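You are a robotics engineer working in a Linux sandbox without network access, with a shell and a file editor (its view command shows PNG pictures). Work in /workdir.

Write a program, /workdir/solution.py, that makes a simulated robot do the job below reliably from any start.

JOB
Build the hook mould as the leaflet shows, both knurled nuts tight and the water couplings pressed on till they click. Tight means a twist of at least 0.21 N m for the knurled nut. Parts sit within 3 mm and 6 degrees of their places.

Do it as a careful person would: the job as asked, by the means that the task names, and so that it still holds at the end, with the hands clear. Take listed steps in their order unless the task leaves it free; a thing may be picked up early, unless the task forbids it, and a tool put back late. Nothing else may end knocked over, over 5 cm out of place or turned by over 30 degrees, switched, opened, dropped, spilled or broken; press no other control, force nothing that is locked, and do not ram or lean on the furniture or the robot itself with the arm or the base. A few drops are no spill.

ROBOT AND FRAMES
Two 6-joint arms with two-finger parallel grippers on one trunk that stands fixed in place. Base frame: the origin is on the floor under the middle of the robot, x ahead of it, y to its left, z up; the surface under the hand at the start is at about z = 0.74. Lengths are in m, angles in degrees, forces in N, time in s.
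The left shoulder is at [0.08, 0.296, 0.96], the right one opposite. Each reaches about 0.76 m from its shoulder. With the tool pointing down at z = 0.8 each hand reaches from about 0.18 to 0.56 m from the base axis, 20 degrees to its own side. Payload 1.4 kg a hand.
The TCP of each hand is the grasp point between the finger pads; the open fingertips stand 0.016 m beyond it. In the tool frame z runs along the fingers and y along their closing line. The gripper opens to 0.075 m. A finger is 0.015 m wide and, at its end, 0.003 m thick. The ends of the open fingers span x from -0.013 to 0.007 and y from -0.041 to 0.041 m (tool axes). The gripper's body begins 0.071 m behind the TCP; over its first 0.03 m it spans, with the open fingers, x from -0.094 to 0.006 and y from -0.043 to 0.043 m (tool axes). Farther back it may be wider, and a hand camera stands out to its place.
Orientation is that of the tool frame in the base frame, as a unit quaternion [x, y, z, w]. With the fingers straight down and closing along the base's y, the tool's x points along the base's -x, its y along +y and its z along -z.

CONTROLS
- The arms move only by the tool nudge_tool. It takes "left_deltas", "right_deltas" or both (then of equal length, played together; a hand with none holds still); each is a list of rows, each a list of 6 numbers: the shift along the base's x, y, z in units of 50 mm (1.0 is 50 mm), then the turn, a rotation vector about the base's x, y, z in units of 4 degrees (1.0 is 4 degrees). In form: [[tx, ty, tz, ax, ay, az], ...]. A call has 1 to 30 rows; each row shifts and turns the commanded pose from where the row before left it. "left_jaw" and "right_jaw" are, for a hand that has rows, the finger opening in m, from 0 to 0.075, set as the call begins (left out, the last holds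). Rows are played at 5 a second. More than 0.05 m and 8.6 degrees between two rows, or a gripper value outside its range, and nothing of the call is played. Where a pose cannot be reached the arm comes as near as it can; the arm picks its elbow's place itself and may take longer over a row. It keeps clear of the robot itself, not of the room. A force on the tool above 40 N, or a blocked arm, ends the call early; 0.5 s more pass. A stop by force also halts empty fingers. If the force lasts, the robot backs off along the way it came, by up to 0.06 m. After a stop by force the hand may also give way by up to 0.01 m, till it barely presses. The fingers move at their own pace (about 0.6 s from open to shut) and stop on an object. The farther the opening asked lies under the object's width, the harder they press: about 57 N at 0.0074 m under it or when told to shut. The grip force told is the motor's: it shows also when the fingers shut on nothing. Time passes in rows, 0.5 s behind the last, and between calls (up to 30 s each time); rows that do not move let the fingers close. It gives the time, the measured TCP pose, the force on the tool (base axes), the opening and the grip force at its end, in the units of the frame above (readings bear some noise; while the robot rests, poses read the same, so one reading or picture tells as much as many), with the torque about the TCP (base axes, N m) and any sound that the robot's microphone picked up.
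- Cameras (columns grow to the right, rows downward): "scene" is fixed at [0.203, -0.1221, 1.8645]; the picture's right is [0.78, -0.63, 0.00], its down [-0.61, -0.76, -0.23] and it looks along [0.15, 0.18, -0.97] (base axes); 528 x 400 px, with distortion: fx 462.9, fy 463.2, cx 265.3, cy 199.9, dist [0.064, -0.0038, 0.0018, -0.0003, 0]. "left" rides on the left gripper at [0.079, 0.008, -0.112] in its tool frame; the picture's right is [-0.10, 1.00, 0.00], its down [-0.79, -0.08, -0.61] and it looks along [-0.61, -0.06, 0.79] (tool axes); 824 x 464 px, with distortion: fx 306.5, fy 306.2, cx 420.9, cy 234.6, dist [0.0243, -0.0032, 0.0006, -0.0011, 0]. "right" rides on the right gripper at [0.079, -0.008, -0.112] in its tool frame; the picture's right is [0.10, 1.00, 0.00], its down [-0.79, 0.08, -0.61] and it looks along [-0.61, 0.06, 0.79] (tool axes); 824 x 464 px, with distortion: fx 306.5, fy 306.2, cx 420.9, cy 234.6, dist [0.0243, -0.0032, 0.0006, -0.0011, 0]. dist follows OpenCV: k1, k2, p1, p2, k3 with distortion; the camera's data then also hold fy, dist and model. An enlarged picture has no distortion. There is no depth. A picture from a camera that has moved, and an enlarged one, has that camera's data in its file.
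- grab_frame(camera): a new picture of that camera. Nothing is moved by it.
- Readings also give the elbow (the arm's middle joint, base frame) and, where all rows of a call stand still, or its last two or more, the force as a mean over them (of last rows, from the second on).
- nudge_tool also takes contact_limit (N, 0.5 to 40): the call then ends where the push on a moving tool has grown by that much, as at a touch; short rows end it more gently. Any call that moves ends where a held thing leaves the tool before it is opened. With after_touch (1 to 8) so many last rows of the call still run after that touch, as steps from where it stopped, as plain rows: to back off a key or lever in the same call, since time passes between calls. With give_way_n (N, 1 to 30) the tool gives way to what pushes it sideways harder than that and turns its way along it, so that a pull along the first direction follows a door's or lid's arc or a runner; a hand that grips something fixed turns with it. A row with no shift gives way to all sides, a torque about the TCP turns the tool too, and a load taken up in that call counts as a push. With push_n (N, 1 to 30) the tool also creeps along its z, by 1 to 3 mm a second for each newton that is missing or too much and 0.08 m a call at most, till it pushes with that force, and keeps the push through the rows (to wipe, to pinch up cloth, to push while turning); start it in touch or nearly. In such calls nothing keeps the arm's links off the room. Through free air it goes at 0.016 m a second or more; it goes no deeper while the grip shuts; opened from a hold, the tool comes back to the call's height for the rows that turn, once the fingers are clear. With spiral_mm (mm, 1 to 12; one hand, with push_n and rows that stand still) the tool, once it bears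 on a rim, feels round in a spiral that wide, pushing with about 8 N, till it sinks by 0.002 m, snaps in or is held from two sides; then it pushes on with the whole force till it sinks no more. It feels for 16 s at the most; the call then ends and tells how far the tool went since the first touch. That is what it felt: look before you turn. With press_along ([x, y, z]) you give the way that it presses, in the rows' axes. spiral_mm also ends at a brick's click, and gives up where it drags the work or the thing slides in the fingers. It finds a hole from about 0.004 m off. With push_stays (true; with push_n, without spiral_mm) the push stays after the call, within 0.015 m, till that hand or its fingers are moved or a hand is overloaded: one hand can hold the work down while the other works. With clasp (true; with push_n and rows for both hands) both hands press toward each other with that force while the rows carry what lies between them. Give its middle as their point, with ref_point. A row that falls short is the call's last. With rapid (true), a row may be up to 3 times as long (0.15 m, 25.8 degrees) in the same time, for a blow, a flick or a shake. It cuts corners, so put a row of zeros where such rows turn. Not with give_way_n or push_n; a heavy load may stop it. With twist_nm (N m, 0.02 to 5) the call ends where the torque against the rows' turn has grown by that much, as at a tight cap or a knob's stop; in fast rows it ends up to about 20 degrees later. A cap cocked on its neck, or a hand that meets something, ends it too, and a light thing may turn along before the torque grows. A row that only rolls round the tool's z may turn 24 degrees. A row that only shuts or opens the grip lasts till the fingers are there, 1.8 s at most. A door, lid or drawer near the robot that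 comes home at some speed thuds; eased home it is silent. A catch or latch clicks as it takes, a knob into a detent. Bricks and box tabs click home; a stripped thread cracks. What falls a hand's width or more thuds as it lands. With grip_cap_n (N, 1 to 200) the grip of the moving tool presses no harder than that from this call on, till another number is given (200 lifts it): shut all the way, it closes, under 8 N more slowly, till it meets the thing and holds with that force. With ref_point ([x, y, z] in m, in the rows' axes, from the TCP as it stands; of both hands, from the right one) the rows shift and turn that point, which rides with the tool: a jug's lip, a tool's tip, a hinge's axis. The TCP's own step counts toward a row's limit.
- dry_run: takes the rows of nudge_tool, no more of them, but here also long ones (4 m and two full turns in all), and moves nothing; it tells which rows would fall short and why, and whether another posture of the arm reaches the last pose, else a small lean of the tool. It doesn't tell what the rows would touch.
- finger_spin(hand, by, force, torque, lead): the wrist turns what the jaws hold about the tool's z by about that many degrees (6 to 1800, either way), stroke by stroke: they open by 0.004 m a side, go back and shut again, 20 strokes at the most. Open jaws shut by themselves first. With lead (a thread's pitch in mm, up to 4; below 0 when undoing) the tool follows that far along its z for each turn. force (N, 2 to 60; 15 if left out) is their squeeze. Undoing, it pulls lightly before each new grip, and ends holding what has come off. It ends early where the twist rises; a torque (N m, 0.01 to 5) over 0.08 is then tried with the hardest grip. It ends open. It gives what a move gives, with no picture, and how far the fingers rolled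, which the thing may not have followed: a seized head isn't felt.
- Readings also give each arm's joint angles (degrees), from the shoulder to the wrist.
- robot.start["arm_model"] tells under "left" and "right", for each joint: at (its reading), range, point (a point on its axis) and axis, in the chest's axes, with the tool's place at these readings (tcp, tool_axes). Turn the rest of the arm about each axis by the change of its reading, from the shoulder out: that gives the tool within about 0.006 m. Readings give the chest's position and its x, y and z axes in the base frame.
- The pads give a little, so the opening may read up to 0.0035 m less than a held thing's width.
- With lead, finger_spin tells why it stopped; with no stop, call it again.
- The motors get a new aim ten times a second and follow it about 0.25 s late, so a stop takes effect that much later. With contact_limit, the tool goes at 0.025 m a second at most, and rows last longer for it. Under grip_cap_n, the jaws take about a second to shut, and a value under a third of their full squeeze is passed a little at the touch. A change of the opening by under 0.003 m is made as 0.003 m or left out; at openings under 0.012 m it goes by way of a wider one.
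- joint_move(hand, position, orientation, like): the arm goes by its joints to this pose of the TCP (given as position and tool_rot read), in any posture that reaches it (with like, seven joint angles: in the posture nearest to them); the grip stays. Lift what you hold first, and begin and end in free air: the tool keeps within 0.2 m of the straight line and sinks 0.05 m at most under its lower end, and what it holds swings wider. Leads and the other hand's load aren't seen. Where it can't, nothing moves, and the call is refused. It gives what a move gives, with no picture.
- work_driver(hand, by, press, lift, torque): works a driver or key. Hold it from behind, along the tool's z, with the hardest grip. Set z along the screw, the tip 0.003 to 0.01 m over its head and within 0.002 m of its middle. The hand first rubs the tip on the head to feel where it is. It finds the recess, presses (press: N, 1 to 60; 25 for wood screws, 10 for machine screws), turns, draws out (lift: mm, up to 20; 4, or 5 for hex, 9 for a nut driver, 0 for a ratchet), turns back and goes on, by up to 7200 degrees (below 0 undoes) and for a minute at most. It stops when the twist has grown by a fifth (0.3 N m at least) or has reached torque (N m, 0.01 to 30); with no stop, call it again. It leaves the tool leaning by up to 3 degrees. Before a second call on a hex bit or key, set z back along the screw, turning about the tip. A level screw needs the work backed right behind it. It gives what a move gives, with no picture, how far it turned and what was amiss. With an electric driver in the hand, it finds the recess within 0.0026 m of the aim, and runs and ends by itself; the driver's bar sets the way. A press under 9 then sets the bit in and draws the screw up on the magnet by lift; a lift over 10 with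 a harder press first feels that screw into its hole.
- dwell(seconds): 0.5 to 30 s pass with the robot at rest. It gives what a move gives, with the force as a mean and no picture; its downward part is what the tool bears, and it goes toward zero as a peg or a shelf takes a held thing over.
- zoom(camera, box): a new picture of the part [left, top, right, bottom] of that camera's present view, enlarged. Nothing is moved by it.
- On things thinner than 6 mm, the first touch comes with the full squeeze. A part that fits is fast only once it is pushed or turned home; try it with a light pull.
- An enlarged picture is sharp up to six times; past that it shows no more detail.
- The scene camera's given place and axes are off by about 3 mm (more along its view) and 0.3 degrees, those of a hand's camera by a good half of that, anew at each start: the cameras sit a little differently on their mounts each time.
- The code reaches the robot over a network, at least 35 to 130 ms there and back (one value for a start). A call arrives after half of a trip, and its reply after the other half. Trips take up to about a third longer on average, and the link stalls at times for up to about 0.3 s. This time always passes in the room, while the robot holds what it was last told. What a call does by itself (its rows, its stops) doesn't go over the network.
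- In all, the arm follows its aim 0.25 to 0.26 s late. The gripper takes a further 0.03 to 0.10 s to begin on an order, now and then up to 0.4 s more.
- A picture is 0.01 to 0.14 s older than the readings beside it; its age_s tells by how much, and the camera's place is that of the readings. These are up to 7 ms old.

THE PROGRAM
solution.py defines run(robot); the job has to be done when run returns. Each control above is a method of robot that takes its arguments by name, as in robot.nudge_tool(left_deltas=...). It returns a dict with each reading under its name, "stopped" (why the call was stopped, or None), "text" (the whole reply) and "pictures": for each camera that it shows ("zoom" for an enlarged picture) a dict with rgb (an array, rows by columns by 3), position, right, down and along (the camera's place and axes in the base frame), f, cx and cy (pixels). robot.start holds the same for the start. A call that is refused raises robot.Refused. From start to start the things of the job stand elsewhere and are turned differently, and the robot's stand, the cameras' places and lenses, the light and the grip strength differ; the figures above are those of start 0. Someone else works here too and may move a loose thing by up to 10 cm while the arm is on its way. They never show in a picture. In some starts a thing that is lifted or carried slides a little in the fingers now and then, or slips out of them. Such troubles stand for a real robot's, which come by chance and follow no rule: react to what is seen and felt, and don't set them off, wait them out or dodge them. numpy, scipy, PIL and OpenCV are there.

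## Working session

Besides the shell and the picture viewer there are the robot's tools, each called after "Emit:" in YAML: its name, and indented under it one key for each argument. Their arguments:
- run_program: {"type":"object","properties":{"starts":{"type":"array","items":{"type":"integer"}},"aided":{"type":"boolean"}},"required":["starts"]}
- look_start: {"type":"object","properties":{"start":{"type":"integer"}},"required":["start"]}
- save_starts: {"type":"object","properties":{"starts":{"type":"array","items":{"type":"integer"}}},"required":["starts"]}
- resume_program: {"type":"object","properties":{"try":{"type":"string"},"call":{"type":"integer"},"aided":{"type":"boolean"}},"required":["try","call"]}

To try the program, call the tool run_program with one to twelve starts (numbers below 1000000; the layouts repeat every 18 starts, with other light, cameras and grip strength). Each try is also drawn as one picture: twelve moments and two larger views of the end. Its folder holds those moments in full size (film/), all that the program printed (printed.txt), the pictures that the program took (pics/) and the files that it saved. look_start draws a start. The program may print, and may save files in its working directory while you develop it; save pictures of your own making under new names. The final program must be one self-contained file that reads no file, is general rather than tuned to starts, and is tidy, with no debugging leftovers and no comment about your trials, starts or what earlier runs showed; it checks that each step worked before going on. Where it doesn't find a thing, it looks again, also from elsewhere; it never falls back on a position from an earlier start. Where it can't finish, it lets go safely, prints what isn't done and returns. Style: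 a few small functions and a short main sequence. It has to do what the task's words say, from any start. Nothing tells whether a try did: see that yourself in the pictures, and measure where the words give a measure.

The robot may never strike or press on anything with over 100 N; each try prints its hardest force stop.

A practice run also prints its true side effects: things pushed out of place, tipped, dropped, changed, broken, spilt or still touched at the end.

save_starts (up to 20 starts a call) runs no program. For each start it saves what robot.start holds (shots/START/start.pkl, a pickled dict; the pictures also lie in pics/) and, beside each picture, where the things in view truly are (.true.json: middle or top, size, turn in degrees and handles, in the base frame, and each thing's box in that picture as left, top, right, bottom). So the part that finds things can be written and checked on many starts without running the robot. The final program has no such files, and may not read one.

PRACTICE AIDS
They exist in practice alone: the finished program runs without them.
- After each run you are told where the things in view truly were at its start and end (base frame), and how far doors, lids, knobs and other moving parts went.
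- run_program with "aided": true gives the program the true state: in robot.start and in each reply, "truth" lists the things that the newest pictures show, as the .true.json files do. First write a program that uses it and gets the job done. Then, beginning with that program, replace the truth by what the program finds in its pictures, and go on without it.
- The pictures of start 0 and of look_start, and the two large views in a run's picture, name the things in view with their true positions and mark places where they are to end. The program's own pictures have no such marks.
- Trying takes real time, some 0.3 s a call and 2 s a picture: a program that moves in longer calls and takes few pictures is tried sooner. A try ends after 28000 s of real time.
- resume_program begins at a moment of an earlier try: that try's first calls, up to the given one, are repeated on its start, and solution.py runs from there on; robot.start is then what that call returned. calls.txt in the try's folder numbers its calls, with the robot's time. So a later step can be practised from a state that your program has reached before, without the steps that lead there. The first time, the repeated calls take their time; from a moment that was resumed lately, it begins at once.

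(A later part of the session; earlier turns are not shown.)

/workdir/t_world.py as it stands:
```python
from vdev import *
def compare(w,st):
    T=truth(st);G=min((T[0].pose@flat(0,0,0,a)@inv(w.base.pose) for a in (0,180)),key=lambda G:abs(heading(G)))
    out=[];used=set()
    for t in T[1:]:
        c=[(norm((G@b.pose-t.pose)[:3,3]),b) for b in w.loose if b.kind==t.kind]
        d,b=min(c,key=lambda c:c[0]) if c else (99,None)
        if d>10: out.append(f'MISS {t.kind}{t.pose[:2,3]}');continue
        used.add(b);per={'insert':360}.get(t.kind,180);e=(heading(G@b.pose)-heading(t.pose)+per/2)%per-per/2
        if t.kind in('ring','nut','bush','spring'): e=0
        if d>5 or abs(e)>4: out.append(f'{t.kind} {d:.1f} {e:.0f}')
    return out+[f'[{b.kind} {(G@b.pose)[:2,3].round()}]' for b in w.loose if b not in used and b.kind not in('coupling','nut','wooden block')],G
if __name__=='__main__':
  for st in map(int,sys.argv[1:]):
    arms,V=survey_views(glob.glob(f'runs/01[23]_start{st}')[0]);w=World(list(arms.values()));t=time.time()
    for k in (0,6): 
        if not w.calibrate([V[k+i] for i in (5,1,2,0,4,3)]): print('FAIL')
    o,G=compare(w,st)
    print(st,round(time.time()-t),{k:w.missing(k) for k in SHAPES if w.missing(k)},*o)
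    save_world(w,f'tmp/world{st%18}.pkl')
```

```bash
cd /workdir && cat src/d_fit.py; cat build.py; python build.py; wc -l solution.py; python -m pyflakes solution.py 2>&1 | head; awk 'length>120' solution.py | head; grep -n "#D\|NOTE\|MARK\|SEEN(\|FOUND" solution.py | grep -v UNSEEN
```

```text
# ---------------------------------------------------------------- fitting shapes to pictures

class View:
    """A picture from an arm's camera, with the hand as a body whose pose can be fitted."""

    def __init__(self, picture, arm):
        self.arm, self.q, self.hand, self.rgb = arm, arm.q, arm.hand(), picture["rgb"]
        self.f = np.array([picture["f"], picture.get("fy", picture["f"])])
        self.centre = np.array([picture["cx"], picture["cy"]])
        self.dist = picture.get("dist", np.zeros(5))
        self.size = np.array(self.rgb.shape[1::-1])
        smooth = cv2.GaussianBlur(self.rgb.astype(np.float32), (0, 0), 0.7)
        self.gx, self.gy = (cv2.Sobel(smooth, -1, i, 1 - i, scale=1 / 8) for i in (1, 0))
        self.tints = tints_of(smooth)

    @property
    def camera(self):
        return self.hand.pose @ self.arm.mount

    def project(self, points):
        p = apply(inv(self.camera), points)
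        x, y = (np.where(p[..., 2] > 20, p[..., i] / np.maximum(p[..., 2], 20), 2.0).clip(-2, 2) for i in (0, 1))
        k1, k2, p1, p2, _ = self.dist
        r2 = x * x + y * y
        s = 1 + r2 * (k1 + k2 * r2) + 2 * (p1 * y + p2 * x)
        return np.stack((x * s + p2 * r2, y * s + p1 * r2), -1) * self.f + self.centre

    def inside(self, uv, border=3):
        return np.all((uv > border) & (uv < self.size - 1 - border), axis=-1)

    def covers(self, body):
        return self.inside(self.project(apply(body.pose, body.shape.skin[::5])), -20).any()

    def near(self, points, limit):
        """Are points no farther off than `limit` times the camera's height over the table?"""
        return norm(points - self.camera[:3, 3]) < limit * (self.camera[2, 3] - TABLE)

    def directions(self, blur):
        """The picture's edge directions, as vectors of twice their angle."""
        xx, yy, xy = (np.einsum("ijk,ijk->ij", a, b) for a, b in ((self.gx,) * 2, (self.gy,) * 2, (self.gx, self.gy)))
        return cv2.GaussianBlur(np.dstack((yy - xx, -2 * xy)) / (xx + yy + 80)[..., None], (0, 0), blur)


def tints_of(rgb):
    """Sort the pixels into the blue of the bare table and the colours of the parts. The grey gripper shows the cast."""
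    r, g, b = np.moveaxis(rgb / (rgb.sum(2, keepdims=True) + 20), 2, 0)
    table = np.median((b - r)[-70:, 340:500]) + 0.115
    blueness = b - r - np.median(np.r_[table, (b - r)[np.abs(b - r - table) < 0.05]])
    tests = r - g > 0.2, blueness < -0.19, (blueness < -0.066) | (g > b), blueness > 0.1
    return np.select(tests, (RED, BRASS, GREY, BLUE), BARE).astype(np.uint8)


def sample(image, uv):
    return cv2.remap(image, uv.astype(np.float32), None, cv2.INTER_LINEAR)


class Solids:
    """All convex solids of some bodies, in the base frame."""

    def __init__(self, bodies):
        self.centres = np.vstack([apply(b.pose, b.shape.centres) for b in bodies])
        self.radii = np.concatenate([b.shape.radii for b in bodies])
        self.planes = np.vstack([b.shape.planes @ inv(b.pose) for b in bodies])

    def hide(self, eye, points):
        """Which points cannot be seen from eye?"""
        rays, centres = points - eye, self.centres - eye
        along = (rays / norm(rays)[:, None]) @ centres.T
        near = (np.sum(centres ** 2, 1) - along ** 2 < self.radii ** 2) & (along - self.radii < norm(rays)[:, None])
        i, j = np.nonzero(near)
        height = (self.planes @ np.r_[eye, 1] + 0.25)[j]
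        rate = np.einsum("nkd,nd->nk", self.planes[j, :, :3], rays[i]) + 1e-9
        enter = np.where(rate < 0, -height / rate, 0).max(1, initial=0)
        leave = np.where(rate > 0, -height / rate, 1).min(1, initial=1)
        return np.bincount(i[(enter > 0) & (enter < leave)], minlength=len(points)) > 0

    def distance(self, points, limit=30.0):
        """A lower bound of each point's distance from the solids (below zero: inside), up to limit."""
        i, j = np.nonzero(norm(points[:, None] - self.centres) < self.radii + limit)
        out = np.full(len(points), limit)
        np.minimum.at(out, i, (np.einsum("nkd,nd->nk", self.planes[j, :, :3], points[i]) + self.planes[j, :, 3]).max(1))
        return out


class Edges:
    """The edges of some bodies that a view should show, and what the picture has across them."""

    def __init__(self, view, bodies, solids):
        self.view, self.bodies = view, bodies
        eye = view.camera[:3, 3]
        local = [b.shape.edges(apply(inv(b.pose), eye)) for b in bodies]
        points = np.vstack([apply(b.pose, p) for b, (p, _) in zip(bodies, local)])
        steps = np.vstack([s @ b.pose[:3, :3].T for b, (_, s) in zip(bodies, local)])
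        uv = view.project(points)
        keep = np.flatnonzero(view.inside(uv))
        keep = keep[~solids.hide(eye, points[keep])]
        self.owner = np.repeat(np.arange(len(bodies)), [len(p) for p, _ in local])[keep]
        self.local, self.uv = np.vstack([p for p, _ in local])[keep], uv[keep]
        self.points, self.steps = points[keep], steps[keep]
        along = (view.project(points[keep] + 0.1 * steps[keep]) - self.uv) * 10
        self.weight = np.minimum(norm(along) / 5, 1)
        self.normal = along[:, ::-1] * (1, -1) / (norm(along)[:, None] + 1e-9)

    def search(self, reach):
        """Keep the strongest steps of colour within reach (pixels) of each edge point."""
        offsets = np.arange(-reach - 1, reach + 2.0)
        uv = self.uv[:, None] + self.normal[:, None] * offsets[:, None]
        gx, gy = sample(self.view.gx, uv), sample(self.view.gy, uv)
        nx, ny = self.normal[:, 0, None, None], self.normal[:, 1, None, None]
        across, along = norm(gx * nx + gy * ny), norm(gx * ny - gy * nx)
        a, b, c = across[:, :-2], across[:, 1:-1], across[:, 2:]
        peak = (b > a) & (b >= c) & (b > 1.6 * along[:, 1:-1]) & self.view.inside(uv[:, 1:-1], 1)
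        strength = peak * b * b / (b * b + 30) * np.minimum(0.4 + b / 50, 1.3)
        place = offsets[1:-1] + 0.5 * (a - c) / np.minimum(a - 2 * b + c, -1e-6) * peak
        best = np.argsort(-strength, axis=1)[:, :4]
        self.strength, self.place = (np.take_along_axis(v, best, 1) for v in (strength, place))
        return self

    def match(self, spread):
        """The points in the base frame, how far each is from its picture edge, and how sure that is."""
        poses = np.array([b.pose for b in self.bodies])[self.owner]
        points = np.einsum("nij,nj->ni", poses[:, :3, :3], self.local) + poses[:, :3, 3]
        gaps = self.place - np.sum((self.view.project(points) - self.uv) * self.normal, 1)[:, None]
        w = self.strength * np.exp(-0.5 * (gaps / spread) ** 2)
        return points, np.sum(w * gaps, 1) / (w.sum(1) + 1e-9), w.sum(1) / (w.sum(1) + 0.15)

    def slope(self, points):
        """Pixels across the edge for each mm that a point moves."""
        R = self.view.camera[:3, :3]
        p = apply(inv(self.view.camera), points)
        depth = np.maximum(p[:, 2:], 20)
        g = np.c_[self.normal, -np.sum(self.normal * p[:, :2], 1, keepdims=True) / depth]
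        return g * self.view.f[0] / depth @ R.T


def twist_slope(T, points, slope):
    """Turn slopes per mm of point motion into slopes per twist of the frame T."""
    return np.c_[slope @ T[:3, :3], np.radians(np.cross(points - T[:3, 3], slope) @ T[:3, :3])]


class Hint:
    """Expect a body at pose T (relative to an anchor, if given), with sigmas or a covariance in `axes`."""

    def __init__(self, body, doubt, T, anchor=None, axes=np.eye(4)):
        self.body, self.pose, self.anchor, self.axes = body, T, anchor, axes
        self.weight = np.linalg.inv(np.linalg.cholesky(doubt) if np.ndim(doubt) == 2 else np.diag(doubt))

    def rows(self):
        expected = (self.anchor.pose @ self.pose if self.anchor else self.pose) @ self.axes
        slopes = {self.body: self.weight @ carry_twist(self.axes)}
        if self.anchor:
            slopes[self.anchor] = -self.weight @ carry_twist(self.pose @ self.axes)
        return -self.weight @ to_twist(inv(expected) @ self.body.pose @ self.axes), slopes


def carry_twist(T):
    """The matrix that gives, for a twist of a frame, the twist of the frame T that is fixed in it."""
    R = T[:3, :3].T
    return np.block([[R, R @ np.radians(np.cross(np.eye(3), T[:3, 3])).T], [np.zeros((3, 3)), R]])


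def fit(views, bodies, hints, others=(), reaches=(8, 4, 2)):
    """Move the hinted bodies and cameras until the bodies' edges lie on the pictures' edges.

    `others` only hide things. Returns, for each body, the share of its visible edge points that
    have a picture edge on them and the number of those points, and for each hinted one its covariance.
    """
    free = {b: slice(6 * i, 6 * i + 6) for i, b in enumerate(dict.fromkeys(h.body for h in hints))}
    information = np.eye(6 * len(free))
    for reach in reaches:
        solids = Solids([*bodies, *others])
        found = [e.search(reach) for e in (Edges(v, bodies, solids) for v in views) if len(e.uv)]
        for spread in np.geomspace(0.6 * reach, max(0.25 * reach, 0.7), 4) if free else ():
            rows = [edge_rows(e, spread, free) for e in found] + [hint_rows(h, free) for h in hints]
            J, r = np.vstack([j for j, _ in rows]), np.concatenate([r for _, r in rows])
            information = J.T @ J
            step = np.linalg.solve(information, J.T @ r)
            for body, columns in free.items():
                body.pose = body.pose @ from_twist(step[columns])
    hit, seen = np.zeros((2, len(bodies)))
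    for e in found:
        hit += np.bincount(e.owner, e.weight * e.match(0.8)[2], len(bodies))
        seen += np.bincount(e.owner, e.weight, len(bodies))
    covariance = np.linalg.inv(information)
    return Fit(dict(zip(bodies, hit / (seen + 1e-6))), dict(zip(bodies, seen)),
               {b: covariance[c, c] for b, c in free.items()})


class Fit:
    def __init__(self, share, seen, covariance):
        self.share, self.seen, self.covariance, self.edges = share, seen, covariance, sum(seen.values())
        self.overall = sum(share[b] * seen[b] for b in share) / (self.edges + 12)


def edge_rows(edges, spread, free):
    points, gaps, sure = edges.match(spread)
    slope, J = edges.slope(points), np.zeros((len(gaps), 6 * len(free)))
    if edges.view.hand in free:
        J[:, free[edges.view.hand]] = -twist_slope(edges.view.hand.pose, points, slope)
    for i, body in enumerate(edges.bodies):
        if body in free:
            own = edges.owner == i
            J[own, free[body]] += twist_slope(body.pose, points[own], slope[own])
    w = np.sqrt(edges.weight * sure) / (1.3 * spread)
    return J * w[:, None], gaps * w


def hint_rows(hint, free):
    r, slopes = hint.rows()
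    J = np.zeros((6, 6 * len(free)))
    for body, slope in slopes.items():
        if body in free:
            J[:, free[body]] = slope
    return J, r


import glob,re,sys
s='\n\n'.join(open(f).read().strip('\n')+'\n' for f in sorted(glob.glob('/workdir/src/*.py')))
s=''.join(l for l in s.splitlines(True) if not l.rstrip().endswith('#D'))
open('/workdir/'+(sys.argv[1] if len(sys.argv)>1 else 'solution.py'),'w').write(s)
print(len(s.splitlines()),'lines; longest',max(map(len,s.splitlines())))
1855 lines; longest 120
1855 solution.py
python3.13: No module named pyflakes
```

```bash
cd /workdir && timeout 300 python t_world.py 37 46 2>&1 | tail -8 | cut -c1-220; python build.py; python -c "import solution; print(solution.run)"; cp solution.py tmp/solution_v2.py
```

```text
37 8 {}
46 15 {}
1855 lines; longest 120
<function run at 0x7f368f962160>
```

Emit:
run_program:
  starts: [324,325,327,328,329,331,333,334,336,337,338,340]

```text
start 324: the program crashed; ended at 186 s after 126 calls; force stops 0; side effects: none; picture: runs/053_start324/film.png
truly, at the start (base frame, m): mould base middle [0.41, 0.09, 0.789], turned -90.0 degrees; spacer block middle [0.553, 0.272, 0.755], turned -82.0 degrees; return spring middle [0.323, 0.286, 0.75], turned 169.0 degrees; spacer block middle [0.257, -0.043, 0.755], turned -83.0 degrees; return spring middle [0.36, -0.1, 0.75], turned 154.0 degrees; ejector plate middle [0.536, 0.145, 0.767], turned 124.0 degrees; pocket plate middle [0.561, 0.487, 0.748], turned 45.0 degrees; cavity insert middle [0.254, 0.304, 0.748], turned 38.0 degrees; cavity insert middle [0.38, 0.305, 0.748], turned 118.0 degrees; cavity insert middle [0.423, -0.173, 0.748], turned -179.0 degrees; cavity insert middle [0.296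, -0.221, 0.748], turned -155.0 degrees; runner bar middle [0.299, 0.178, 0.748], turned 143.0 degrees; cover plate middle [0.502, -0.186, 0.751], turned -91.0 degrees; sprue bush middle [0.239, 0.085, 0.755], turned 87.0 degrees; locating ring middle [0.375, -0.343, 0.745], turned -124.0 degrees; knurled nut middle [0.347, 0.475, 0.747], turned -21.0 degrees
truly, at the end (base frame, m): mould base middle [0.41, 0.09, 0.789], turned -90.0 degrees; spacer block middle [0.41, -0.016, 0.771], turned -90.0 degrees; spacer block middle [0.409, 0.196, 0.771], turned -90.0 degrees; return spring middle [0.36, -0.1, 0.75], turned 154.0 degrees; ejector plate middle [0.536, 0.145, 0.767], turned 124.0 degrees; pocket plate middle [0.561, 0.487, 0.748], turned 45.0 degrees; cavity insert middle [0.423, -0.173, 0.748], turned -179.0 degrees; cavity insert middle [0.296, -0.221, 0.748], turned -155.0 degrees; cover plate middle [0.502, -0.186, 0.751], turned -91.0 degrees; locating ring middle [0.375, -0.343, 0.745], turned -124.0 degrees; knurled nut middle [0.347, 0.475, 0.747], turned -21.0 degrees; water coupling middle [0.47, 0.259, 0.749], turned 169.0 degrees; knurled nut middle [0.58, -0.123, 0.747], turned -83.0 degrees; leaflet middle [0.747, 0.098, 0.873], turned -85.0 degrees; bush holder middle [0.3, 0.05, 0.749], turned -90.0 degrees
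Traceback (most recent call last):
  File "solution.py", line 1851, in run
    undone = assemble(world)
  File "solution.py", line 1832, in assemble
    if not build(world, step):
           ~~~~~^^^^^^^^^^^^^
  File "solution.py", line 1818, in build
    pick(world, move)
    ~~~~^^^^^^^^^^^^^
  File "solution.py", line 1480, in pick
    if not world.confirm(view, body):
           ~~~~~~~~~~~~~^^^^^^^^^^^^
  File "solution.py", line 1097, in confirm
    best = self.find(view, lookalikes(body.kind), [body.footing()[:3, 3]] + [None] * doubtful, body)
                                                                            ~~~~~~~^~~~~~~~~~
TypeError: can't multiply sequence by non-int of type 'numpy.bool'

start 325: the program crashed; ended at 157 s after 116 calls; force stops 0; side effects: none; picture: runs/053_start325/film.png
truly, at the start (base frame, m): mould base middle [0.439, -0.015, 0.789], turned -95.0 degrees; spacer block middle [0.401, 0.449, 0.755], turned -134.0 degrees; return spring middle [0.412, 0.286, 0.75], turned -44.0 degrees; spacer block middle [0.439, -0.194, 0.755], turned 106.0 degrees; return spring middle [0.677, -0.195, 0.75], turned 56.0 degrees; ejector plate middle [0.55, 0.011, 0.767], turned 92.0 degrees; pocket plate middle [0.633, 0.108, 0.748], turned 92.0 degrees; cavity insert middle [0.72, 0.298, 0.748], turned 53.0 degrees; cavity insert middle [0.547, 0.162, 0.748], turned 167.0 degrees; cavity insert middle [0.325, 0.07, 0.748], turned -134.0 degrees; cavity insert middle [0.403, -0.33, 0.748], turned -70.0 degrees; runner bar middle [0.662, -0.092, 0.748], turned -29.0 degrees; cover plate middle [0.569, -0.217, 0.751], turned -88.0 degrees; sprue bush middle [0.287, -0.17, 0.755], turned 112.0 degrees; locating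 ring middle [0.322, -0.352, 0.745], turned 91.0 degrees; knurled nut middle [0.655, 0.338, 0.747], turned -168.0 degrees
truly, at the end (base frame, m): mould base middle [0.439, -0.015, 0.789], turned -95.0 degrees; spacer block middle [0.448, 0.09, 0.771], turned -95.0 degrees; return spring middle [0.412, 0.286, 0.75], turned -44.0 degrees; spacer block middle [0.431, -0.121, 0.771], turned 86.0 degrees; return spring middle [0.677, -0.195, 0.75], turned 56.0 degrees; ejector plate middle [0.55, 0.011, 0.767], turned 92.0 degrees; pocket plate middle [0.633, 0.108, 0.748], turned 92.0 degrees; cavity insert middle [0.72, 0.298, 0.748], turned 53.0 degrees; cavity insert middle [0.325, 0.07, 0.748], turned -134.0 degrees; cavity insert middle [0.403, -0.33, 0.748], turned -70.0 degrees; runner bar middle [0.662, -0.092, 0.748], turned -29.0 degrees; cover plate middle [0.569, -0.217, 0.751], turned -88.0 degrees; locating ring middle [0.322, -0.352, 0.745], turned 91.0 degrees; water coupling middle [0.286, 0.378, 0.749], turned -178.0 degrees; water coupling middle [0.462, 0.259, 0.749], turned 179.0 degrees; bush holder middle [0.35, -0.05, 0.749], turned -90.0 degrees
Traceback (most recent call last):
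  File "solution.py", line 1851, in run
    undone = assemble(world)
  File "solution.py", line 1832, in assemble
    if not build(world, step):
           ~~~~~^^^^^^^^^^^^^
  File "solution.py", line 1818, in build
    pick(world, move)
    ~~~~^^^^^^^^^^^^^
  File "solution.py", line 1480, in pick
    if not world.confirm(view, body):
           ~~~~~~~~~~~~~^^^^^^^^^^^^
  File "solution.py", line 1097, in confirm
    best = self.find(view, lookalikes(body.kind), [body.footing()[:3, 3]] + [None] * doubtful, body)
                                                                            ~~~~~~~^~~~~~~~~~
TypeError: can't multiply sequence by non-int of type 'numpy.bool'

start 327: the program crashed; ended at 153 s after 107 calls; force stops 0; side effects: none; picture: runs/053_start327/film.png
truly, at the start (base frame, m): mould base middle [0.346, -0.063, 0.789], turned -93.0 degrees; spacer block middle [0.378, 0.405, 0.755], turned -50.0 degrees; return spring middle [0.226, -0.025, 0.75], turned -40.0 degrees; spacer block middle [0.315, -0.242, 0.755], turned -110.0 degrees; return spring middle [0.198, -0.141, 0.75], turned -174.0 degrees; ejector plate middle [0.484, -0.079, 0.767], turned -86.0 degrees; pocket plate middle [0.461, 0.182, 0.748], turned -90.0 degrees; cavity insert middle [0.219, 0.074, 0.748], turned 150.0 degrees; cavity insert middle [0.335, 0.155, 0.748], turned 140.0 degrees; cavity insert middle [0.198, -0.204, 0.748], turned 162.0 degrees; cavity insert middle [0.355, -0.415, 0.748], turned -79.0 degrees; runner bar middle [0.39, 0.145, 0.748], turned -170.0 degrees; cover plate middle [0.496, -0.318, 0.751], turned -99.0 degrees; sprue bush middle [0.548, -0.084, 0.755], turned 26.0 degrees; locating ring middle [0.394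, -0.334, 0.745], turned -133.0 degrees; knurled nut middle [0.554, 0.189, 0.747], turned 167.0 degrees
truly, at the end (base frame, m): mould base middle [0.346, -0.063, 0.789], turned -93.0 degrees; spacer block middle [0.353, 0.043, 0.771], turned -94.0 degrees; return spring middle [0.226, -0.025, 0.75], turned -40.0 degrees; spacer block middle [0.34, -0.169, 0.771], turned -93.0 degrees; ejector plate middle [0.484, -0.079, 0.767], turned -86.0 degrees; pocket plate middle [0.461, 0.182, 0.748], turned -90.0 degrees; cavity insert middle [0.219, 0.074, 0.748], turned 150.0 degrees; cavity insert middle [0.335, 0.155, 0.748], turned 140.0 degrees; cavity insert middle [0.355, -0.415, 0.748], turned -79.0 degrees; runner bar middle [0.39, 0.145, 0.748], turned -170.0 degrees; cover plate middle [0.496, -0.318, 0.751], turned -99.0 degrees; sprue bush middle [0.548, -0.084, 0.755], turned 26.0 degrees; locating ring middle [0.394, -0.334, 0.745], turned -133.0 degrees; knurled nut middle [0.554, 0.189, 0.747], turned 167.0 degrees; water coupling middle [0.27, 0.163, 0.749], turned -145.0 degrees; knurled nut middle [0.241, -0.28, 0.747], turned 152.0 degrees
Traceback (most recent call last):
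  File "solution.py", line 1851, in run
    undone = assemble(world)
  File "solution.py", line 1832, in assemble
    if not build(world, step):
           ~~~~~^^^^^^^^^^^^^
  File "solution.py", line 1818, in build
    pick(world, move)
    ~~~~^^^^^^^^^^^^^
  File "solution.py", line 1480, in pick
    if not world.confirm(view, body):
           ~~~~~~~~~~~~~^^^^^^^^^^^^
  File "solution.py", line 1097, in confirm
    best = self.find(view, lookalikes(body.kind), [body.footing()[:3, 3]] + [None] * doubtful, body)
                                                                            ~~~~~~~^~~~~~~~~~
TypeError: can't multiply sequence by non-int of type 'numpy.bool'

start 328: the program crashed; ended at 243 s after 135 calls; force stops 0; side effects: none; picture: runs/053_start328/film.png
truly, at the start (base frame, m): mould base middle [0.504, 0.11, 0.789], turned -91.0 degrees; spacer block middle [0.614, 0.18, 0.755], turned -12.0 degrees; return spring middle [0.427, 0.17, 0.75], turned -106.0 degrees; spacer block middle [0.56, -0.09, 0.755], turned -44.0 degrees; return spring middle [0.461, -0.057, 0.75], turned 102.0 degrees; ejector plate middle [0.646, 0.031, 0.767], turned 96.0 degrees; pocket plate middle [0.617, 0.498, 0.748], turned -175.0 degrees; cavity insert middle [0.361, 0.228, 0.748], turned 119.0 degrees; cavity insert middle [0.349, 0.439, 0.748], turned 90.0 degrees; cavity insert middle [0.389, -0.017, 0.748], turned -154.0 degrees; cavity insert middle [0.373, 0.158, 0.748], turned 2.0 degrees; runner bar middle [0.463, 0.364, 0.748], turned -55.0 degrees; cover plate middle [0.632, -0.218, 0.751], turned 163.0 degrees; sprue bush middle [0.438, -0.228, 0.755], turned -176.0 degrees; locating ring middle [0.447, -0.168,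 0.745], turned -31.0 degrees; knurled nut middle [0.321, 0.058, 0.747], turned -88.0 degrees
truly, at the end (base frame, m): mould base middle [0.504, 0.109, 0.789], turned -91.0 degrees; spacer block middle [0.506, 0.215, 0.771], turned -92.0 degrees; return spring middle [0.427, 0.17, 0.75], turned -106.0 degrees; spacer block middle [0.502, 0.003, 0.771], turned -91.0 degrees; return spring middle [0.461, -0.057, 0.75], turned 102.0 degrees; ejector plate middle [0.646, 0.031, 0.767], turned 96.0 degrees; pocket plate middle [0.617, 0.498, 0.748], turned -175.0 degrees; cavity insert middle [0.361, 0.228, 0.748], turned 119.0 degrees; cavity insert middle [0.349, 0.439, 0.748], turned 90.0 degrees; cavity insert middle [0.389, -0.017, 0.748], turned -154.0 degrees; cavity insert middle [0.373, 0.158, 0.748], turned 2.0 degrees; runner bar middle [0.463, 0.364, 0.748], turned -55.0 degrees; cover plate middle [0.632, -0.218, 0.751], turned 163.0 degrees; locating ring middle [0.447, -0.168, 0.745], turned -31.0 degrees; knurled nut middle [0.321, 0.058, 0.747], turned -88.0 degrees; water coupling middle [0.36, 0.325, 0.749], turned -30.0 degrees
Traceback (most recent call last):
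  File "solution.py", line 1851, in run
    undone = assemble(world)
  File "solution.py", line 1832, in assemble
    if not build(world, step):
           ~~~~~^^^^^^^^^^^^^
  File "solution.py", line 1818, in build
    pick(world, move)
    ~~~~^^^^^^^^^^^^^
  File "solution.py", line 1480, in pick
    if not world.confirm(view, body):
           ~~~~~~~~~~~~~^^^^^^^^^^^^
  File "solution.py", line 1097, in confirm
    best = self.find(view, lookalikes(body.kind), [body.footing()[:3, 3]] + [None] * doubtful, body)
                                                                            ~~~~~~~^~~~~~~~~~
TypeError: can't multiply sequence by non-int of type 'numpy.bool'

start 329: the program crashed; ended at 179 s after 138 calls; force stops 0; side effects: none; picture: runs/053_start329/film.png
truly, at the start (base frame, m): mould base middle [0.344, 0.041, 0.789], turned -82.0 degrees; spacer block middle [0.21, 0.303, 0.755], turned 100.0 degrees; return spring middle [0.226, 0.238, 0.75], turned -128.0 degrees; spacer block middle [0.474, -0.043, 0.755], turned -65.0 degrees; return spring middle [0.245, -0.397, 0.75], turned 147.0 degrees; ejector plate middle [0.481, 0.097, 0.767], turned -94.0 degrees; pocket plate middle [0.378, 0.475, 0.748], turned -93.0 degrees; cavity insert middle [0.235, 0.421, 0.748], turned 7.0 degrees; cavity insert middle [0.452, 0.253, 0.748], turned 92.0 degrees; cavity insert middle [0.195, -0.092, 0.748], turned -119.0 degrees; cavity insert middle [0.341, -0.247, 0.748], turned -103.0 degrees; runner bar middle [0.342, 0.242, 0.748], turned -151.0 degrees; cover plate middle [0.512, -0.303, 0.751], turned -123.0 degrees; sprue bush middle [0.413, -0.138, 0.755], turned 96.0 degrees; locating ring middle [0.222, -0.242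, 0.745], turned 65.0 degrees; knurled nut middle [0.498, 0.331, 0.747], turned 36.0 degrees
truly, at the end (base frame, m): mould base middle [0.344, 0.041, 0.789], turned -82.0 degrees; spacer block middle [0.33, 0.146, 0.771], turned 97.0 degrees; spacer block middle [0.358, -0.064, 0.771], turned -82.0 degrees; return spring middle [0.245, -0.397, 0.75], turned 147.0 degrees; ejector plate middle [0.481, 0.097, 0.767], turned -94.0 degrees; pocket plate middle [0.378, 0.475, 0.748], turned -93.0 degrees; cavity insert middle [0.235, 0.421, 0.748], turned 7.0 degrees; cavity insert middle [0.452, 0.253, 0.748], turned 92.0 degrees; cavity insert middle [0.195, -0.092, 0.748], turned -119.0 degrees; cavity insert middle [0.341, -0.247, 0.748], turned -103.0 degrees; runner bar middle [0.342, 0.242, 0.748], turned -151.0 degrees; cover plate middle [0.512, -0.303, 0.751], turned -123.0 degrees; sprue bush middle [0.413, -0.138, 0.755], turned 96.0 degrees; locating ring middle [0.222, -0.242, 0.745], turned 65.0 degrees; knurled nut middle [0.498, 0.331, 0.747], turned 36.0 degrees; water coupling middle [0.22, 0.186, 0.749], turned -48.0 degrees
Traceback (most recent call last):
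  File "solution.py", line 1851, in run
    undone = assemble(world)
  File "solution.py", line 1832, in assemble
    if not build(world, step):
           ~~~~~^^^^^^^^^^^^^
  File "solution.py", line 1818, in build
    pick(world, move)
    ~~~~^^^^^^^^^^^^^
  File "solution.py", line 1480, in pick
    if not world.confirm(view, body):
           ~~~~~~~~~~~~~^^^^^^^^^^^^
  File "solution.py", line 1097, in confirm
    best = self.find(view, lookalikes(body.kind), [body.footing()[:3, 3]] + [None] * doubtful, body)
                                                                            ~~~~~~~^~~~~~~~~~
TypeError: can't multiply sequence by non-int of type 'numpy.bool'

start 331: the program crashed; ended at 165 s after 120 calls; force stops 0; side effects: none; picture: runs/053_start331/film.png
truly, at the start (base frame, m): mould base middle [0.447, 0.008, 0.789], turned -97.0 degrees; spacer block middle [0.298, 0.403, 0.755], turned 41.0 degrees; return spring middle [0.617, 0.189, 0.75], turned -67.0 degrees; spacer block middle [0.449, -0.183, 0.755], turned -154.0 degrees; return spring middle [0.337, -0.296, 0.75], turned -68.0 degrees; ejector plate middle [0.519, 0.257, 0.767], turned 87.0 degrees; pocket plate middle [0.466, 0.499, 0.748], turned -171.0 degrees; cavity insert middle [0.376, 0.236, 0.748], turned -39.0 degrees; cavity insert middle [0.352, 0.08, 0.748], turned 91.0 degrees; cavity insert middle [0.293, -0.088, 0.748], turned -113.0 degrees; cavity insert middle [0.546, 0.063, 0.748], turned 5.0 degrees; runner bar middle [0.636, -0.094, 0.748], turned -99.0 degrees; cover plate middle [0.613, -0.252, 0.751], turned -82.0 degrees; sprue bush middle [0.291, -0.233, 0.755], turned 30.0 degrees; locating ring middle [0.366, -0.428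, 0.745], turned 50.0 degrees; knurled nut middle [0.632, 0.413, 0.747], turned 31.0 degrees
truly, at the end (base frame, m): mould base middle [0.447, 0.008, 0.789], turned -97.0 degrees; spacer block middle [0.459, 0.113, 0.771], turned 83.0 degrees; return spring middle [0.617, 0.189, 0.75], turned -67.0 degrees; spacer block middle [0.434, -0.098, 0.771], turned -96.0 degrees; return spring middle [0.337, -0.296, 0.75], turned -68.0 degrees; ejector plate middle [0.519, 0.257, 0.767], turned 87.0 degrees; pocket plate middle [0.466, 0.499, 0.748], turned -171.0 degrees; cavity insert middle [0.376, 0.236, 0.748], turned -39.0 degrees; cavity insert middle [0.352, 0.08, 0.748], turned 91.0 degrees; cavity insert middle [0.293, -0.088, 0.748], turned -113.0 degrees; cavity insert middle [0.546, 0.063, 0.748], turned 5.0 degrees; runner bar middle [0.636, -0.094, 0.748], turned -99.0 degrees; cover plate middle [0.613, -0.252, 0.751], turned -82.0 degrees; sprue bush middle [0.291, -0.233, 0.755], turned 30.0 degrees; locating ring middle [0.366, -0.428, 0.745], turned 50.0 degrees; water coupling middle [0.448, 0.199, 0.749], turned 74.0 degrees
Traceback (most recent call last):
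  File "solution.py", line 1851, in run
    undone = assemble(world)
  File "solution.py", line 1832, in assemble
    if not build(world, step):
           ~~~~~^^^^^^^^^^^^^
  File "solution.py", line 1818, in build
    pick(world, move)
    ~~~~^^^^^^^^^^^^^
  File "solution.py", line 1480, in pick
    if not world.confirm(view, body):
           ~~~~~~~~~~~~~^^^^^^^^^^^^
  File "solution.py", line 1097, in confirm
    best = self.find(view, lookalikes(body.kind), [body.footing()[:3, 3]] + [None] * doubtful, body)
                                                                            ~~~~~~~^~~~~~~~~~
TypeError: can't multiply sequence by non-int of type 'numpy.bool'

start 333: the program crashed; ended at 214 s after 136 calls; force stops 0; side effects: none; picture: runs/053_start333/film.png
truly, at the start (base frame, m): mould base middle [0.442, -0.017, 0.789], turned 93.0 degrees; spacer block middle [0.327, 0.164, 0.755], turned 51.0 degrees; return spring middle [0.601, 0.009, 0.75], turned 42.0 degrees; spacer block middle [0.255, -0.355, 0.755], turned -64.0 degrees; return spring middle [0.359, -0.133, 0.75], turned 180.0 degrees; ejector plate middle [0.53, -0.01, 0.767], turned -89.0 degrees; pocket plate middle [0.594, 0.246, 0.748], turned -1.0 degrees; cavity insert middle [0.242, 0.285, 0.748], turned -167.0 degrees; cavity insert middle [0.572, 0.134, 0.748], turned 18.0 degrees; cavity insert middle [0.329, -0.277, 0.748], turned 151.0 degrees; cavity insert middle [0.588, -0.154, 0.748], turned -170.0 degrees; runner bar middle [0.304, 0.273, 0.748], turned -167.0 degrees; cover plate middle [0.513, -0.341, 0.751], turned -106.0 degrees; sprue bush middle [0.228, 0.133, 0.755], turned -2.0 degrees; locating ring middle [0.333, -0.459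, 0.745], turned 173.0 degrees; knurled nut middle [0.425, 0.167, 0.747], turned -120.0 degrees
truly, at the end (base frame, m): mould base middle [0.442, -0.017, 0.789], turned 93.0 degrees; spacer block middle [0.437, 0.089, 0.771], turned -87.0 degrees; return spring middle [0.601, 0.009, 0.75], turned 42.0 degrees; spacer block middle [0.447, -0.122, 0.771], turned 93.0 degrees; return spring middle [0.359, -0.133, 0.75], turned 180.0 degrees; ejector plate middle [0.53, -0.01, 0.767], turned -89.0 degrees; pocket plate middle [0.594, 0.246, 0.748], turned -1.0 degrees; cavity insert middle [0.242, 0.285, 0.748], turned -167.0 degrees; cavity insert middle [0.572, 0.134, 0.748], turned 18.0 degrees; cavity insert middle [0.329, -0.277, 0.748], turned 151.0 degrees; cavity insert middle [0.588, -0.154, 0.748], turned -170.0 degrees; runner bar middle [0.304, 0.273, 0.748], turned -167.0 degrees; cover plate middle [0.513, -0.341, 0.751], turned -106.0 degrees; sprue bush middle [0.228, 0.133, 0.755], turned -2.0 degrees; locating ring middle [0.333, -0.459, 0.745], turned 173.0 degrees; knurled nut middle [0.425, 0.167, 0.747], turned -120.0 degrees
the spacer is not where it was
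Traceback (most recent call last):
  File "solution.py", line 1851, in run
    undone = assemble(world)
  File "solution.py", line 1832, in assemble
    if not build(world, step):
           ~~~~~^^^^^^^^^^^^^
  File "solution.py", line 1818, in build
    pick(world, move)
    ~~~~^^^^^^^^^^^^^
  File "solution.py", line 1480, in pick
    if not world.confirm(view, body):
           ~~~~~~~~~~~~~^^^^^^^^^^^^
  File "solution.py", line 1097, in confirm
    best = self.find(view, lookalikes(body.kind), [body.footing()[:3, 3]] + [None] * doubtful, body)
                                                                            ~~~~~~~^~~~~~~~~~
TypeError: can't multiply sequence by non-int of type 'numpy.bool'

start 334: the program crashed; ended at 176 s after 118 calls; force stops 0; side effects: none; picture: runs/053_start334/film.png
truly, at the start (base frame, m): mould base middle [0.513, -0.039, 0.789], turned -87.0 degrees; spacer block middle [0.409, 0.226, 0.755], turned -177.0 degrees; return spring middle [0.428, 0.106, 0.75], turned -174.0 degrees; spacer block middle [0.62, -0.402, 0.755], turned 88.0 degrees; return spring middle [0.686, 0.0, 0.75], turned -7.0 degrees; ejector plate middle [0.626, -0.09, 0.767], turned -92.0 degrees; pocket plate middle [0.628, 0.254, 0.748], turned -106.0 degrees; cavity insert middle [0.349, 0.027, 0.748], turned 71.0 degrees; cavity insert middle [0.516, 0.15, 0.748], turned -14.0 degrees; cavity insert middle [0.383, -0.271, 0.748], turned -49.0 degrees; cavity insert middle [0.502, -0.435, 0.748], turned -109.0 degrees; runner bar middle [0.339, 0.192, 0.748], turned -13.0 degrees; cover plate middle [0.395, -0.471, 0.751], turned 88.0 degrees; sprue bush middle [0.409, 0.039, 0.755], turned -5.0 degrees; locating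 ring middle [0.575, -0.475, 0.745], turned -167.0 degrees; knurled nut middle [0.526, 0.381, 0.747], turned 140.0 degrees
truly, at the end (base frame, m): mould base middle [0.513, -0.039, 0.789], turned -87.0 degrees; spacer block middle [0.508, 0.067, 0.771], turned -87.0 degrees; return spring middle [0.428, 0.106, 0.75], turned -174.0 degrees; spacer block middle [0.518, -0.145, 0.771], turned 92.0 degrees; return spring middle [0.686, 0.0, 0.75], turned -7.0 degrees; ejector plate middle [0.626, -0.09, 0.767], turned -92.0 degrees; pocket plate middle [0.628, 0.254, 0.748], turned -106.0 degrees; cavity insert middle [0.349, 0.027, 0.748], turned 71.0 degrees; cavity insert middle [0.516, 0.15, 0.748], turned -14.0 degrees; cavity insert middle [0.383, -0.271, 0.748], turned -49.0 degrees; cavity insert middle [0.502, -0.435, 0.748], turned -109.0 degrees; runner bar middle [0.339, 0.192, 0.748], turned -13.0 degrees; cover plate middle [0.395, -0.471, 0.751], turned 88.0 degrees; sprue bush middle [0.409, 0.039, 0.755], turned -5.0 degrees; locating ring middle [0.575, -0.475, 0.745], turned -167.0 degrees; water coupling middle [0.498, 0.234, 0.749], turned 169.0 degrees
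Traceback (most recent call last):
  File "solution.py", line 1851, in run
    undone = assemble(world)
  File "solution.py", line 1832, in assemble
    if not build(world, step):
           ~~~~~^^^^^^^^^^^^^
  File "solution.py", line 1818, in build
    pick(world, move)
    ~~~~^^^^^^^^^^^^^
  File "solution.py", line 1480, in pick
    if not world.confirm(view, body):
           ~~~~~~~~~~~~~^^^^^^^^^^^^
  File "solution.py", line 1097, in confirm
    best = self.find(view, lookalikes(body.kind), [body.footing()[:3, 3]] + [None] * doubtful, body)
                                                                            ~~~~~~~^~~~~~~~~~
TypeError: can't multiply sequence by non-int of type 'numpy.bool'

start 336: the program crashed; ended at 180 s after 128 calls; force stops 0; side effects: none; picture: runs/053_start336/film.png
truly, at the start (base frame, m): mould base middle [0.402, 0.081, 0.789], turned -90.0 degrees; spacer block middle [0.307, 0.241, 0.755], turned -37.0 degrees; return spring middle [0.395, 0.462, 0.75], turned 0.0 degrees; spacer block middle [0.27, -0.151, 0.755], turned 113.0 degrees; return spring middle [0.307, 0.102, 0.75], turned 101.0 degrees; ejector plate middle [0.554, 0.085, 0.767], turned 94.0 degrees; pocket plate middle [0.501, 0.312, 0.748], turned -90.0 degrees; cavity insert middle [0.258, -0.058, 0.748], turned -156.0 degrees; cavity insert middle [0.408, 0.409, 0.748], turned -178.0 degrees; cavity insert middle [0.382, -0.153, 0.748], turned -180.0 degrees; cavity insert middle [0.34, -0.088, 0.748], turned -101.0 degrees; runner bar middle [0.268, 0.138, 0.748], turned 92.0 degrees; cover plate middle [0.541, -0.16, 0.751], turned -85.0 degrees; sprue bush middle [0.334, -0.29, 0.755], turned 87.0 degrees; locating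 ring middle [0.454, -0.27, 0.745], turned 163.0 degrees; knurled nut middle [0.593, 0.325, 0.747], turned 77.0 degrees
truly, at the end (base frame, m): mould base middle [0.402, 0.081, 0.789], turned -90.0 degrees; spacer block middle [0.402, 0.186, 0.771], turned -90.0 degrees; return spring middle [0.395, 0.462, 0.75], turned 0.0 degrees; return spring middle [0.307, 0.102, 0.75], turned 101.0 degrees; ejector plate middle [0.554, 0.085, 0.767], turned 94.0 degrees; pocket plate middle [0.501, 0.312, 0.748], turned -90.0 degrees; cavity insert middle [0.258, -0.058, 0.748], turned -156.0 degrees; cavity insert middle [0.408, 0.409, 0.748], turned -178.0 degrees; cavity insert middle [0.382, -0.153, 0.748], turned -180.0 degrees; cavity insert middle [0.34, -0.088, 0.748], turned -101.0 degrees; runner bar middle [0.268, 0.138, 0.748], turned 92.0 degrees; cover plate middle [0.541, -0.16, 0.751], turned -85.0 degrees; sprue bush middle [0.334, -0.29, 0.755], turned 87.0 degrees; locating ring middle [0.454, -0.27, 0.745], turned 163.0 degrees; knurled nut middle [0.593, 0.325, 0.747], turned 77.0 degrees; water coupling middle [0.439, 0.479, 0.749], turned 19.0 degrees
Traceback (most recent call last):
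  File "solution.py", line 1851, in run
    undone = assemble(world)
  File "solution.py", line 1832, in assemble
    if not build(world, step):
           ~~~~~^^^^^^^^^^^^^
  File "solution.py", line 1818, in build
    pick(world, move)
    ~~~~^^^^^^^^^^^^^
  File "solution.py", line 1480, in pick
    if not world.confirm(view, body):
           ~~~~~~~~~~~~~^^^^^^^^^^^^
  File "solution.py", line 1097, in confirm
    best = self.find(view, lookalikes(body.kind), [body.footing()[:3, 3]] + [None] * doubtful, body)
                                                                            ~~~~~~~^~~~~~~~~~
TypeError: can't multiply sequence by non-int of type 'numpy.bool'

start 337: the program crashed; ended at 175 s after 124 calls; force stops 0; side effects: none; picture: runs/053_start337/film.png
truly, at the start (base frame, m): mould base middle [0.459, 0.04, 0.789], turned -101.0 degrees; spacer block middle [0.371, 0.231, 0.755], turned 83.0 degrees; return spring middle [0.669, 0.505, 0.75], turned 133.0 degrees; spacer block middle [0.53, -0.182, 0.755], turned 49.0 degrees; return spring middle [0.668, -0.265, 0.75], turned 19.0 degrees; ejector plate middle [0.584, -0.008, 0.767], turned -86.0 degrees; pocket plate middle [0.604, 0.352, 0.748], turned -89.0 degrees; cavity insert middle [0.305, 0.071, 0.748], turned -52.0 degrees; cavity insert middle [0.495, 0.245, 0.748], turned -73.0 degrees; cavity insert middle [0.355, -0.077, 0.748], turned 8.0 degrees; cavity insert middle [0.398, -0.204, 0.748], turned -71.0 degrees; runner bar middle [0.535, 0.325, 0.748], turned 19.0 degrees; cover plate middle [0.546, -0.362, 0.751], turned 95.0 degrees; sprue bush middle [0.346, 0.133, 0.755], turned 166.0 degrees; locating ring middle [0.412, -0.35, 0.745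], turned -173.0 degrees; knurled nut middle [0.335, 0.474, 0.747], turned 45.0 degrees
truly, at the end (base frame, m): mould base middle [0.46, 0.04, 0.789], turned -100.0 degrees; spacer block middle [0.479, 0.144, 0.771], turned 80.0 degrees; return spring middle [0.669, 0.505, 0.75], turned 133.0 degrees; spacer block middle [0.44, -0.065, 0.771], turned 80.0 degrees; return spring middle [0.668, -0.265, 0.75], turned 19.0 degrees; ejector plate middle [0.584, -0.008, 0.767], turned -86.0 degrees; pocket plate middle [0.604, 0.352, 0.748], turned -89.0 degrees; cavity insert middle [0.305, 0.071, 0.748], turned -52.0 degrees; cavity insert middle [0.495, 0.245, 0.748], turned -73.0 degrees; cavity insert middle [0.355, -0.077, 0.748], turned 8.0 degrees; cavity insert middle [0.398, -0.204, 0.748], turned -71.0 degrees; runner bar middle [0.535, 0.325, 0.748], turned 19.0 degrees; cover plate middle [0.546, -0.362, 0.751], turned 95.0 degrees; sprue bush middle [0.346, 0.133, 0.755], turned 166.0 degrees; locating ring middle [0.412, -0.35, 0.745], turned -173.0 degrees; knurled nut middle [0.335, 0.474, 0.747], turned 45.0 degrees
Traceback (most recent call last):
  File "solution.py", line 1851, in run
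    undone = assemble(world)
  File "solution.py", line 1832, in assemble
    if not build(world, step):
           ~~~~~^^^^^^^^^^^^^
  File "solution.py", line 1818, in build
    pick(world, move)
    ~~~~^^^^^^^^^^^^^
  File "solution.py", line 1480, in pick
    if not world.confirm(view, body):
           ~~~~~~~~~~~~~^^^^^^^^^^^^
  File "solution.py", line 1097, in confirm
    best = self.find(view, lookalikes(body.kind), [body.footing()[:3, 3]] + [None] * doubtful, body)
                                                                            ~~~~~~~^~~~~~~~~~
TypeError: can't multiply sequence by non-int of type 'numpy.bool'

start 338: the program crashed; ended at 193 s after 134 calls; force stops 0; side effects: none; picture: runs/053_start338/film.png
truly, at the start (base frame, m): mould base middle [0.458, 0.02, 0.789], turned 77.0 degrees; spacer block middle [0.429, 0.413, 0.755], turned 56.0 degrees; return spring middle [0.397, 0.255, 0.75], turned -129.0 degrees; spacer block middle [0.295, -0.209, 0.755], turned -46.0 degrees; return spring middle [0.286, -0.137, 0.75], turned 59.0 degrees; ejector plate middle [0.592, 0.015, 0.767], turned 86.0 degrees; pocket plate middle [0.688, 0.34, 0.748], turned -13.0 degrees; cavity insert middle [0.384, 0.331, 0.748], turned 110.0 degrees; cavity insert middle [0.486, 0.211, 0.748], turned 25.0 degrees; cavity insert middle [0.325, 0.123, 0.748], turned -64.0 degrees; cavity insert middle [0.373, -0.167, 0.748], turned 85.0 degrees; runner bar middle [0.547, -0.172, 0.748], turned -173.0 degrees; cover plate middle [0.564, -0.356, 0.751], turned -99.0 degrees; sprue bush middle [0.363, -0.244, 0.755], turned 7.0 degrees; locating ring middle [0.438, -0.248, 0.745], turned 23.0 degrees; knurled nut middle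 [0.486, 0.483, 0.747], turned -20.0 degrees
truly, at the end (base frame, m): mould base middle [0.458, 0.021, 0.789], turned 77.0 degrees; spacer block middle [0.483, 0.124, 0.771], turned 77.0 degrees; return spring middle [0.397, 0.255, 0.75], turned -129.0 degrees; spacer block middle [0.434, -0.083, 0.771], turned 76.0 degrees; return spring middle [0.286, -0.137, 0.75], turned 59.0 degrees; ejector plate middle [0.592, 0.015, 0.767], turned 86.0 degrees; pocket plate middle [0.688, 0.34, 0.748], turned -13.0 degrees; cavity insert middle [0.384, 0.331, 0.748], turned 110.0 degrees; cavity insert middle [0.486, 0.211, 0.748], turned 25.0 degrees; cavity insert middle [0.325, 0.123, 0.748], turned -64.0 degrees; cavity insert middle [0.373, -0.167, 0.748], turned 85.0 degrees; runner bar middle [0.547, -0.172, 0.748], turned -173.0 degrees; cover plate middle [0.564, -0.356, 0.751], turned -99.0 degrees; sprue bush middle [0.363, -0.244, 0.755], turned 7.0 degrees; locating ring middle [0.438, -0.248, 0.745], turned 23.0 degrees; knurled nut middle [0.486, 0.483, 0.747], turned -20.0 degrees
the spacer is not where it was
Traceback (most recent call last):
  File "solution.py", line 1851, in run
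    undone = assemble(world)
  File "solution.py", line 1832, in assemble
    if not build(world, step):
           ~~~~~^^^^^^^^^^^^^
  File "solution.py", line 1818, in build
    pick(world, move)
    ~~~~^^^^^^^^^^^^^
  File "solution.py", line 1480, in pick
    if not world.confirm(view, body):
           ~~~~~~~~~~~~~^^^^^^^^^^^^
  File "solution.py", line 1097, in confirm
    best = self.find(view, lookalikes(body.kind), [body.footing()[:3, 3]] + [None] * doubtful, body)
                                                                            ~~~~~~~^~~~~~~~~~
TypeError: can't multiply sequence by non-int of type 'numpy.bool'

start 340: the program crashed; ended at 194 s after 140 calls; force stops 0; side effects: none; picture: runs/053_start340/film.png
truly, at the start (base frame, m): mould base middle [0.46, -0.01, 0.789], turned -90.0 degrees; spacer block middle [0.402, 0.222, 0.755], turned -98.0 degrees; return spring middle [0.502, 0.364, 0.75], turned 91.0 degrees; spacer block middle [0.281, 0.107, 0.755], turned -11.0 degrees; return spring middle [0.425, -0.351, 0.75], turned -89.0 degrees; ejector plate middle [0.584, 0.099, 0.767], turned 77.0 degrees; pocket plate middle [0.6, 0.263, 0.748], turned -175.0 degrees; cavity insert middle [0.373, 0.335, 0.748], turned -15.0 degrees; cavity insert middle [0.36, 0.05, 0.748], turned 176.0 degrees; cavity insert middle [0.372, -0.174, 0.748], turned 25.0 degrees; cavity insert middle [0.589, -0.118, 0.748], turned -114.0 degrees; runner bar middle [0.296, -0.147, 0.748], turned -109.0 degrees; cover plate middle [0.552, -0.368, 0.751], turned -91.0 degrees; sprue bush middle [0.293, 0.017, 0.755], turned -85.0 degrees; locating ring middle [0.465, -0.442, 0.745], turned 41.0 degrees; knurled nut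 middle [0.458, 0.422, 0.747], turned -163.0 degrees
truly, at the end (base frame, m): mould base middle [0.46, -0.01, 0.789], turned -90.0 degrees; spacer block middle [0.46, 0.096, 0.771], turned -90.0 degrees; return spring middle [0.502, 0.364, 0.75], turned 91.0 degrees; spacer block middle [0.46, -0.116, 0.771], turned 90.0 degrees; return spring middle [0.425, -0.351, 0.75], turned -89.0 degrees; ejector plate middle [0.584, 0.099, 0.767], turned 77.0 degrees; pocket plate middle [0.6, 0.263, 0.748], turned -175.0 degrees; cavity insert middle [0.373, 0.335, 0.748], turned -15.0 degrees; cavity insert middle [0.36, 0.05, 0.748], turned 176.0 degrees; cavity insert middle [0.372, -0.174, 0.748], turned 25.0 degrees; cavity insert middle [0.589, -0.118, 0.748], turned -114.0 degrees; runner bar middle [0.296, -0.147, 0.748], turned -109.0 degrees; cover plate middle [0.552, -0.368, 0.751], turned -91.0 degrees; sprue bush middle [0.293, 0.017, 0.755], turned -85.0 degrees; locating ring middle [0.465, -0.442, 0.745], turned 41.0 degrees; knurled nut middle [0.458, 0.422, 0.747], turned -163.0 degrees
stopped in row 4 (left hand): the held thing left the tool; the commanded pose is now the measured one
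the spacer is not where it was
Traceback (most recent call last):
  File "solution.py", line 1851, in run
    undone = assemble(world)
  File "solution.py", line 1832, in assemble
    if not build(world, step):
           ~~~~~^^^^^^^^^^^^^
  File "solution.py", line 1818, in build
    pick(world, move)
    ~~~~^^^^^^^^^^^^^
  File "solution.py", line 1480, in pick
    if not world.confirm(view, body):
           ~~~~~~~~~~~~~^^^^^^^^^^^^
  File "solution.py", line 1097, in confirm
    best = self.find(view, lookalikes(body.kind), [body.footing()[:3, 3]] + [None] * doubtful, body)
                                                                            ~~~~~~~^~~~~~~~~~
TypeError: can't multiply sequence by non-int of type 'numpy.bool'
```

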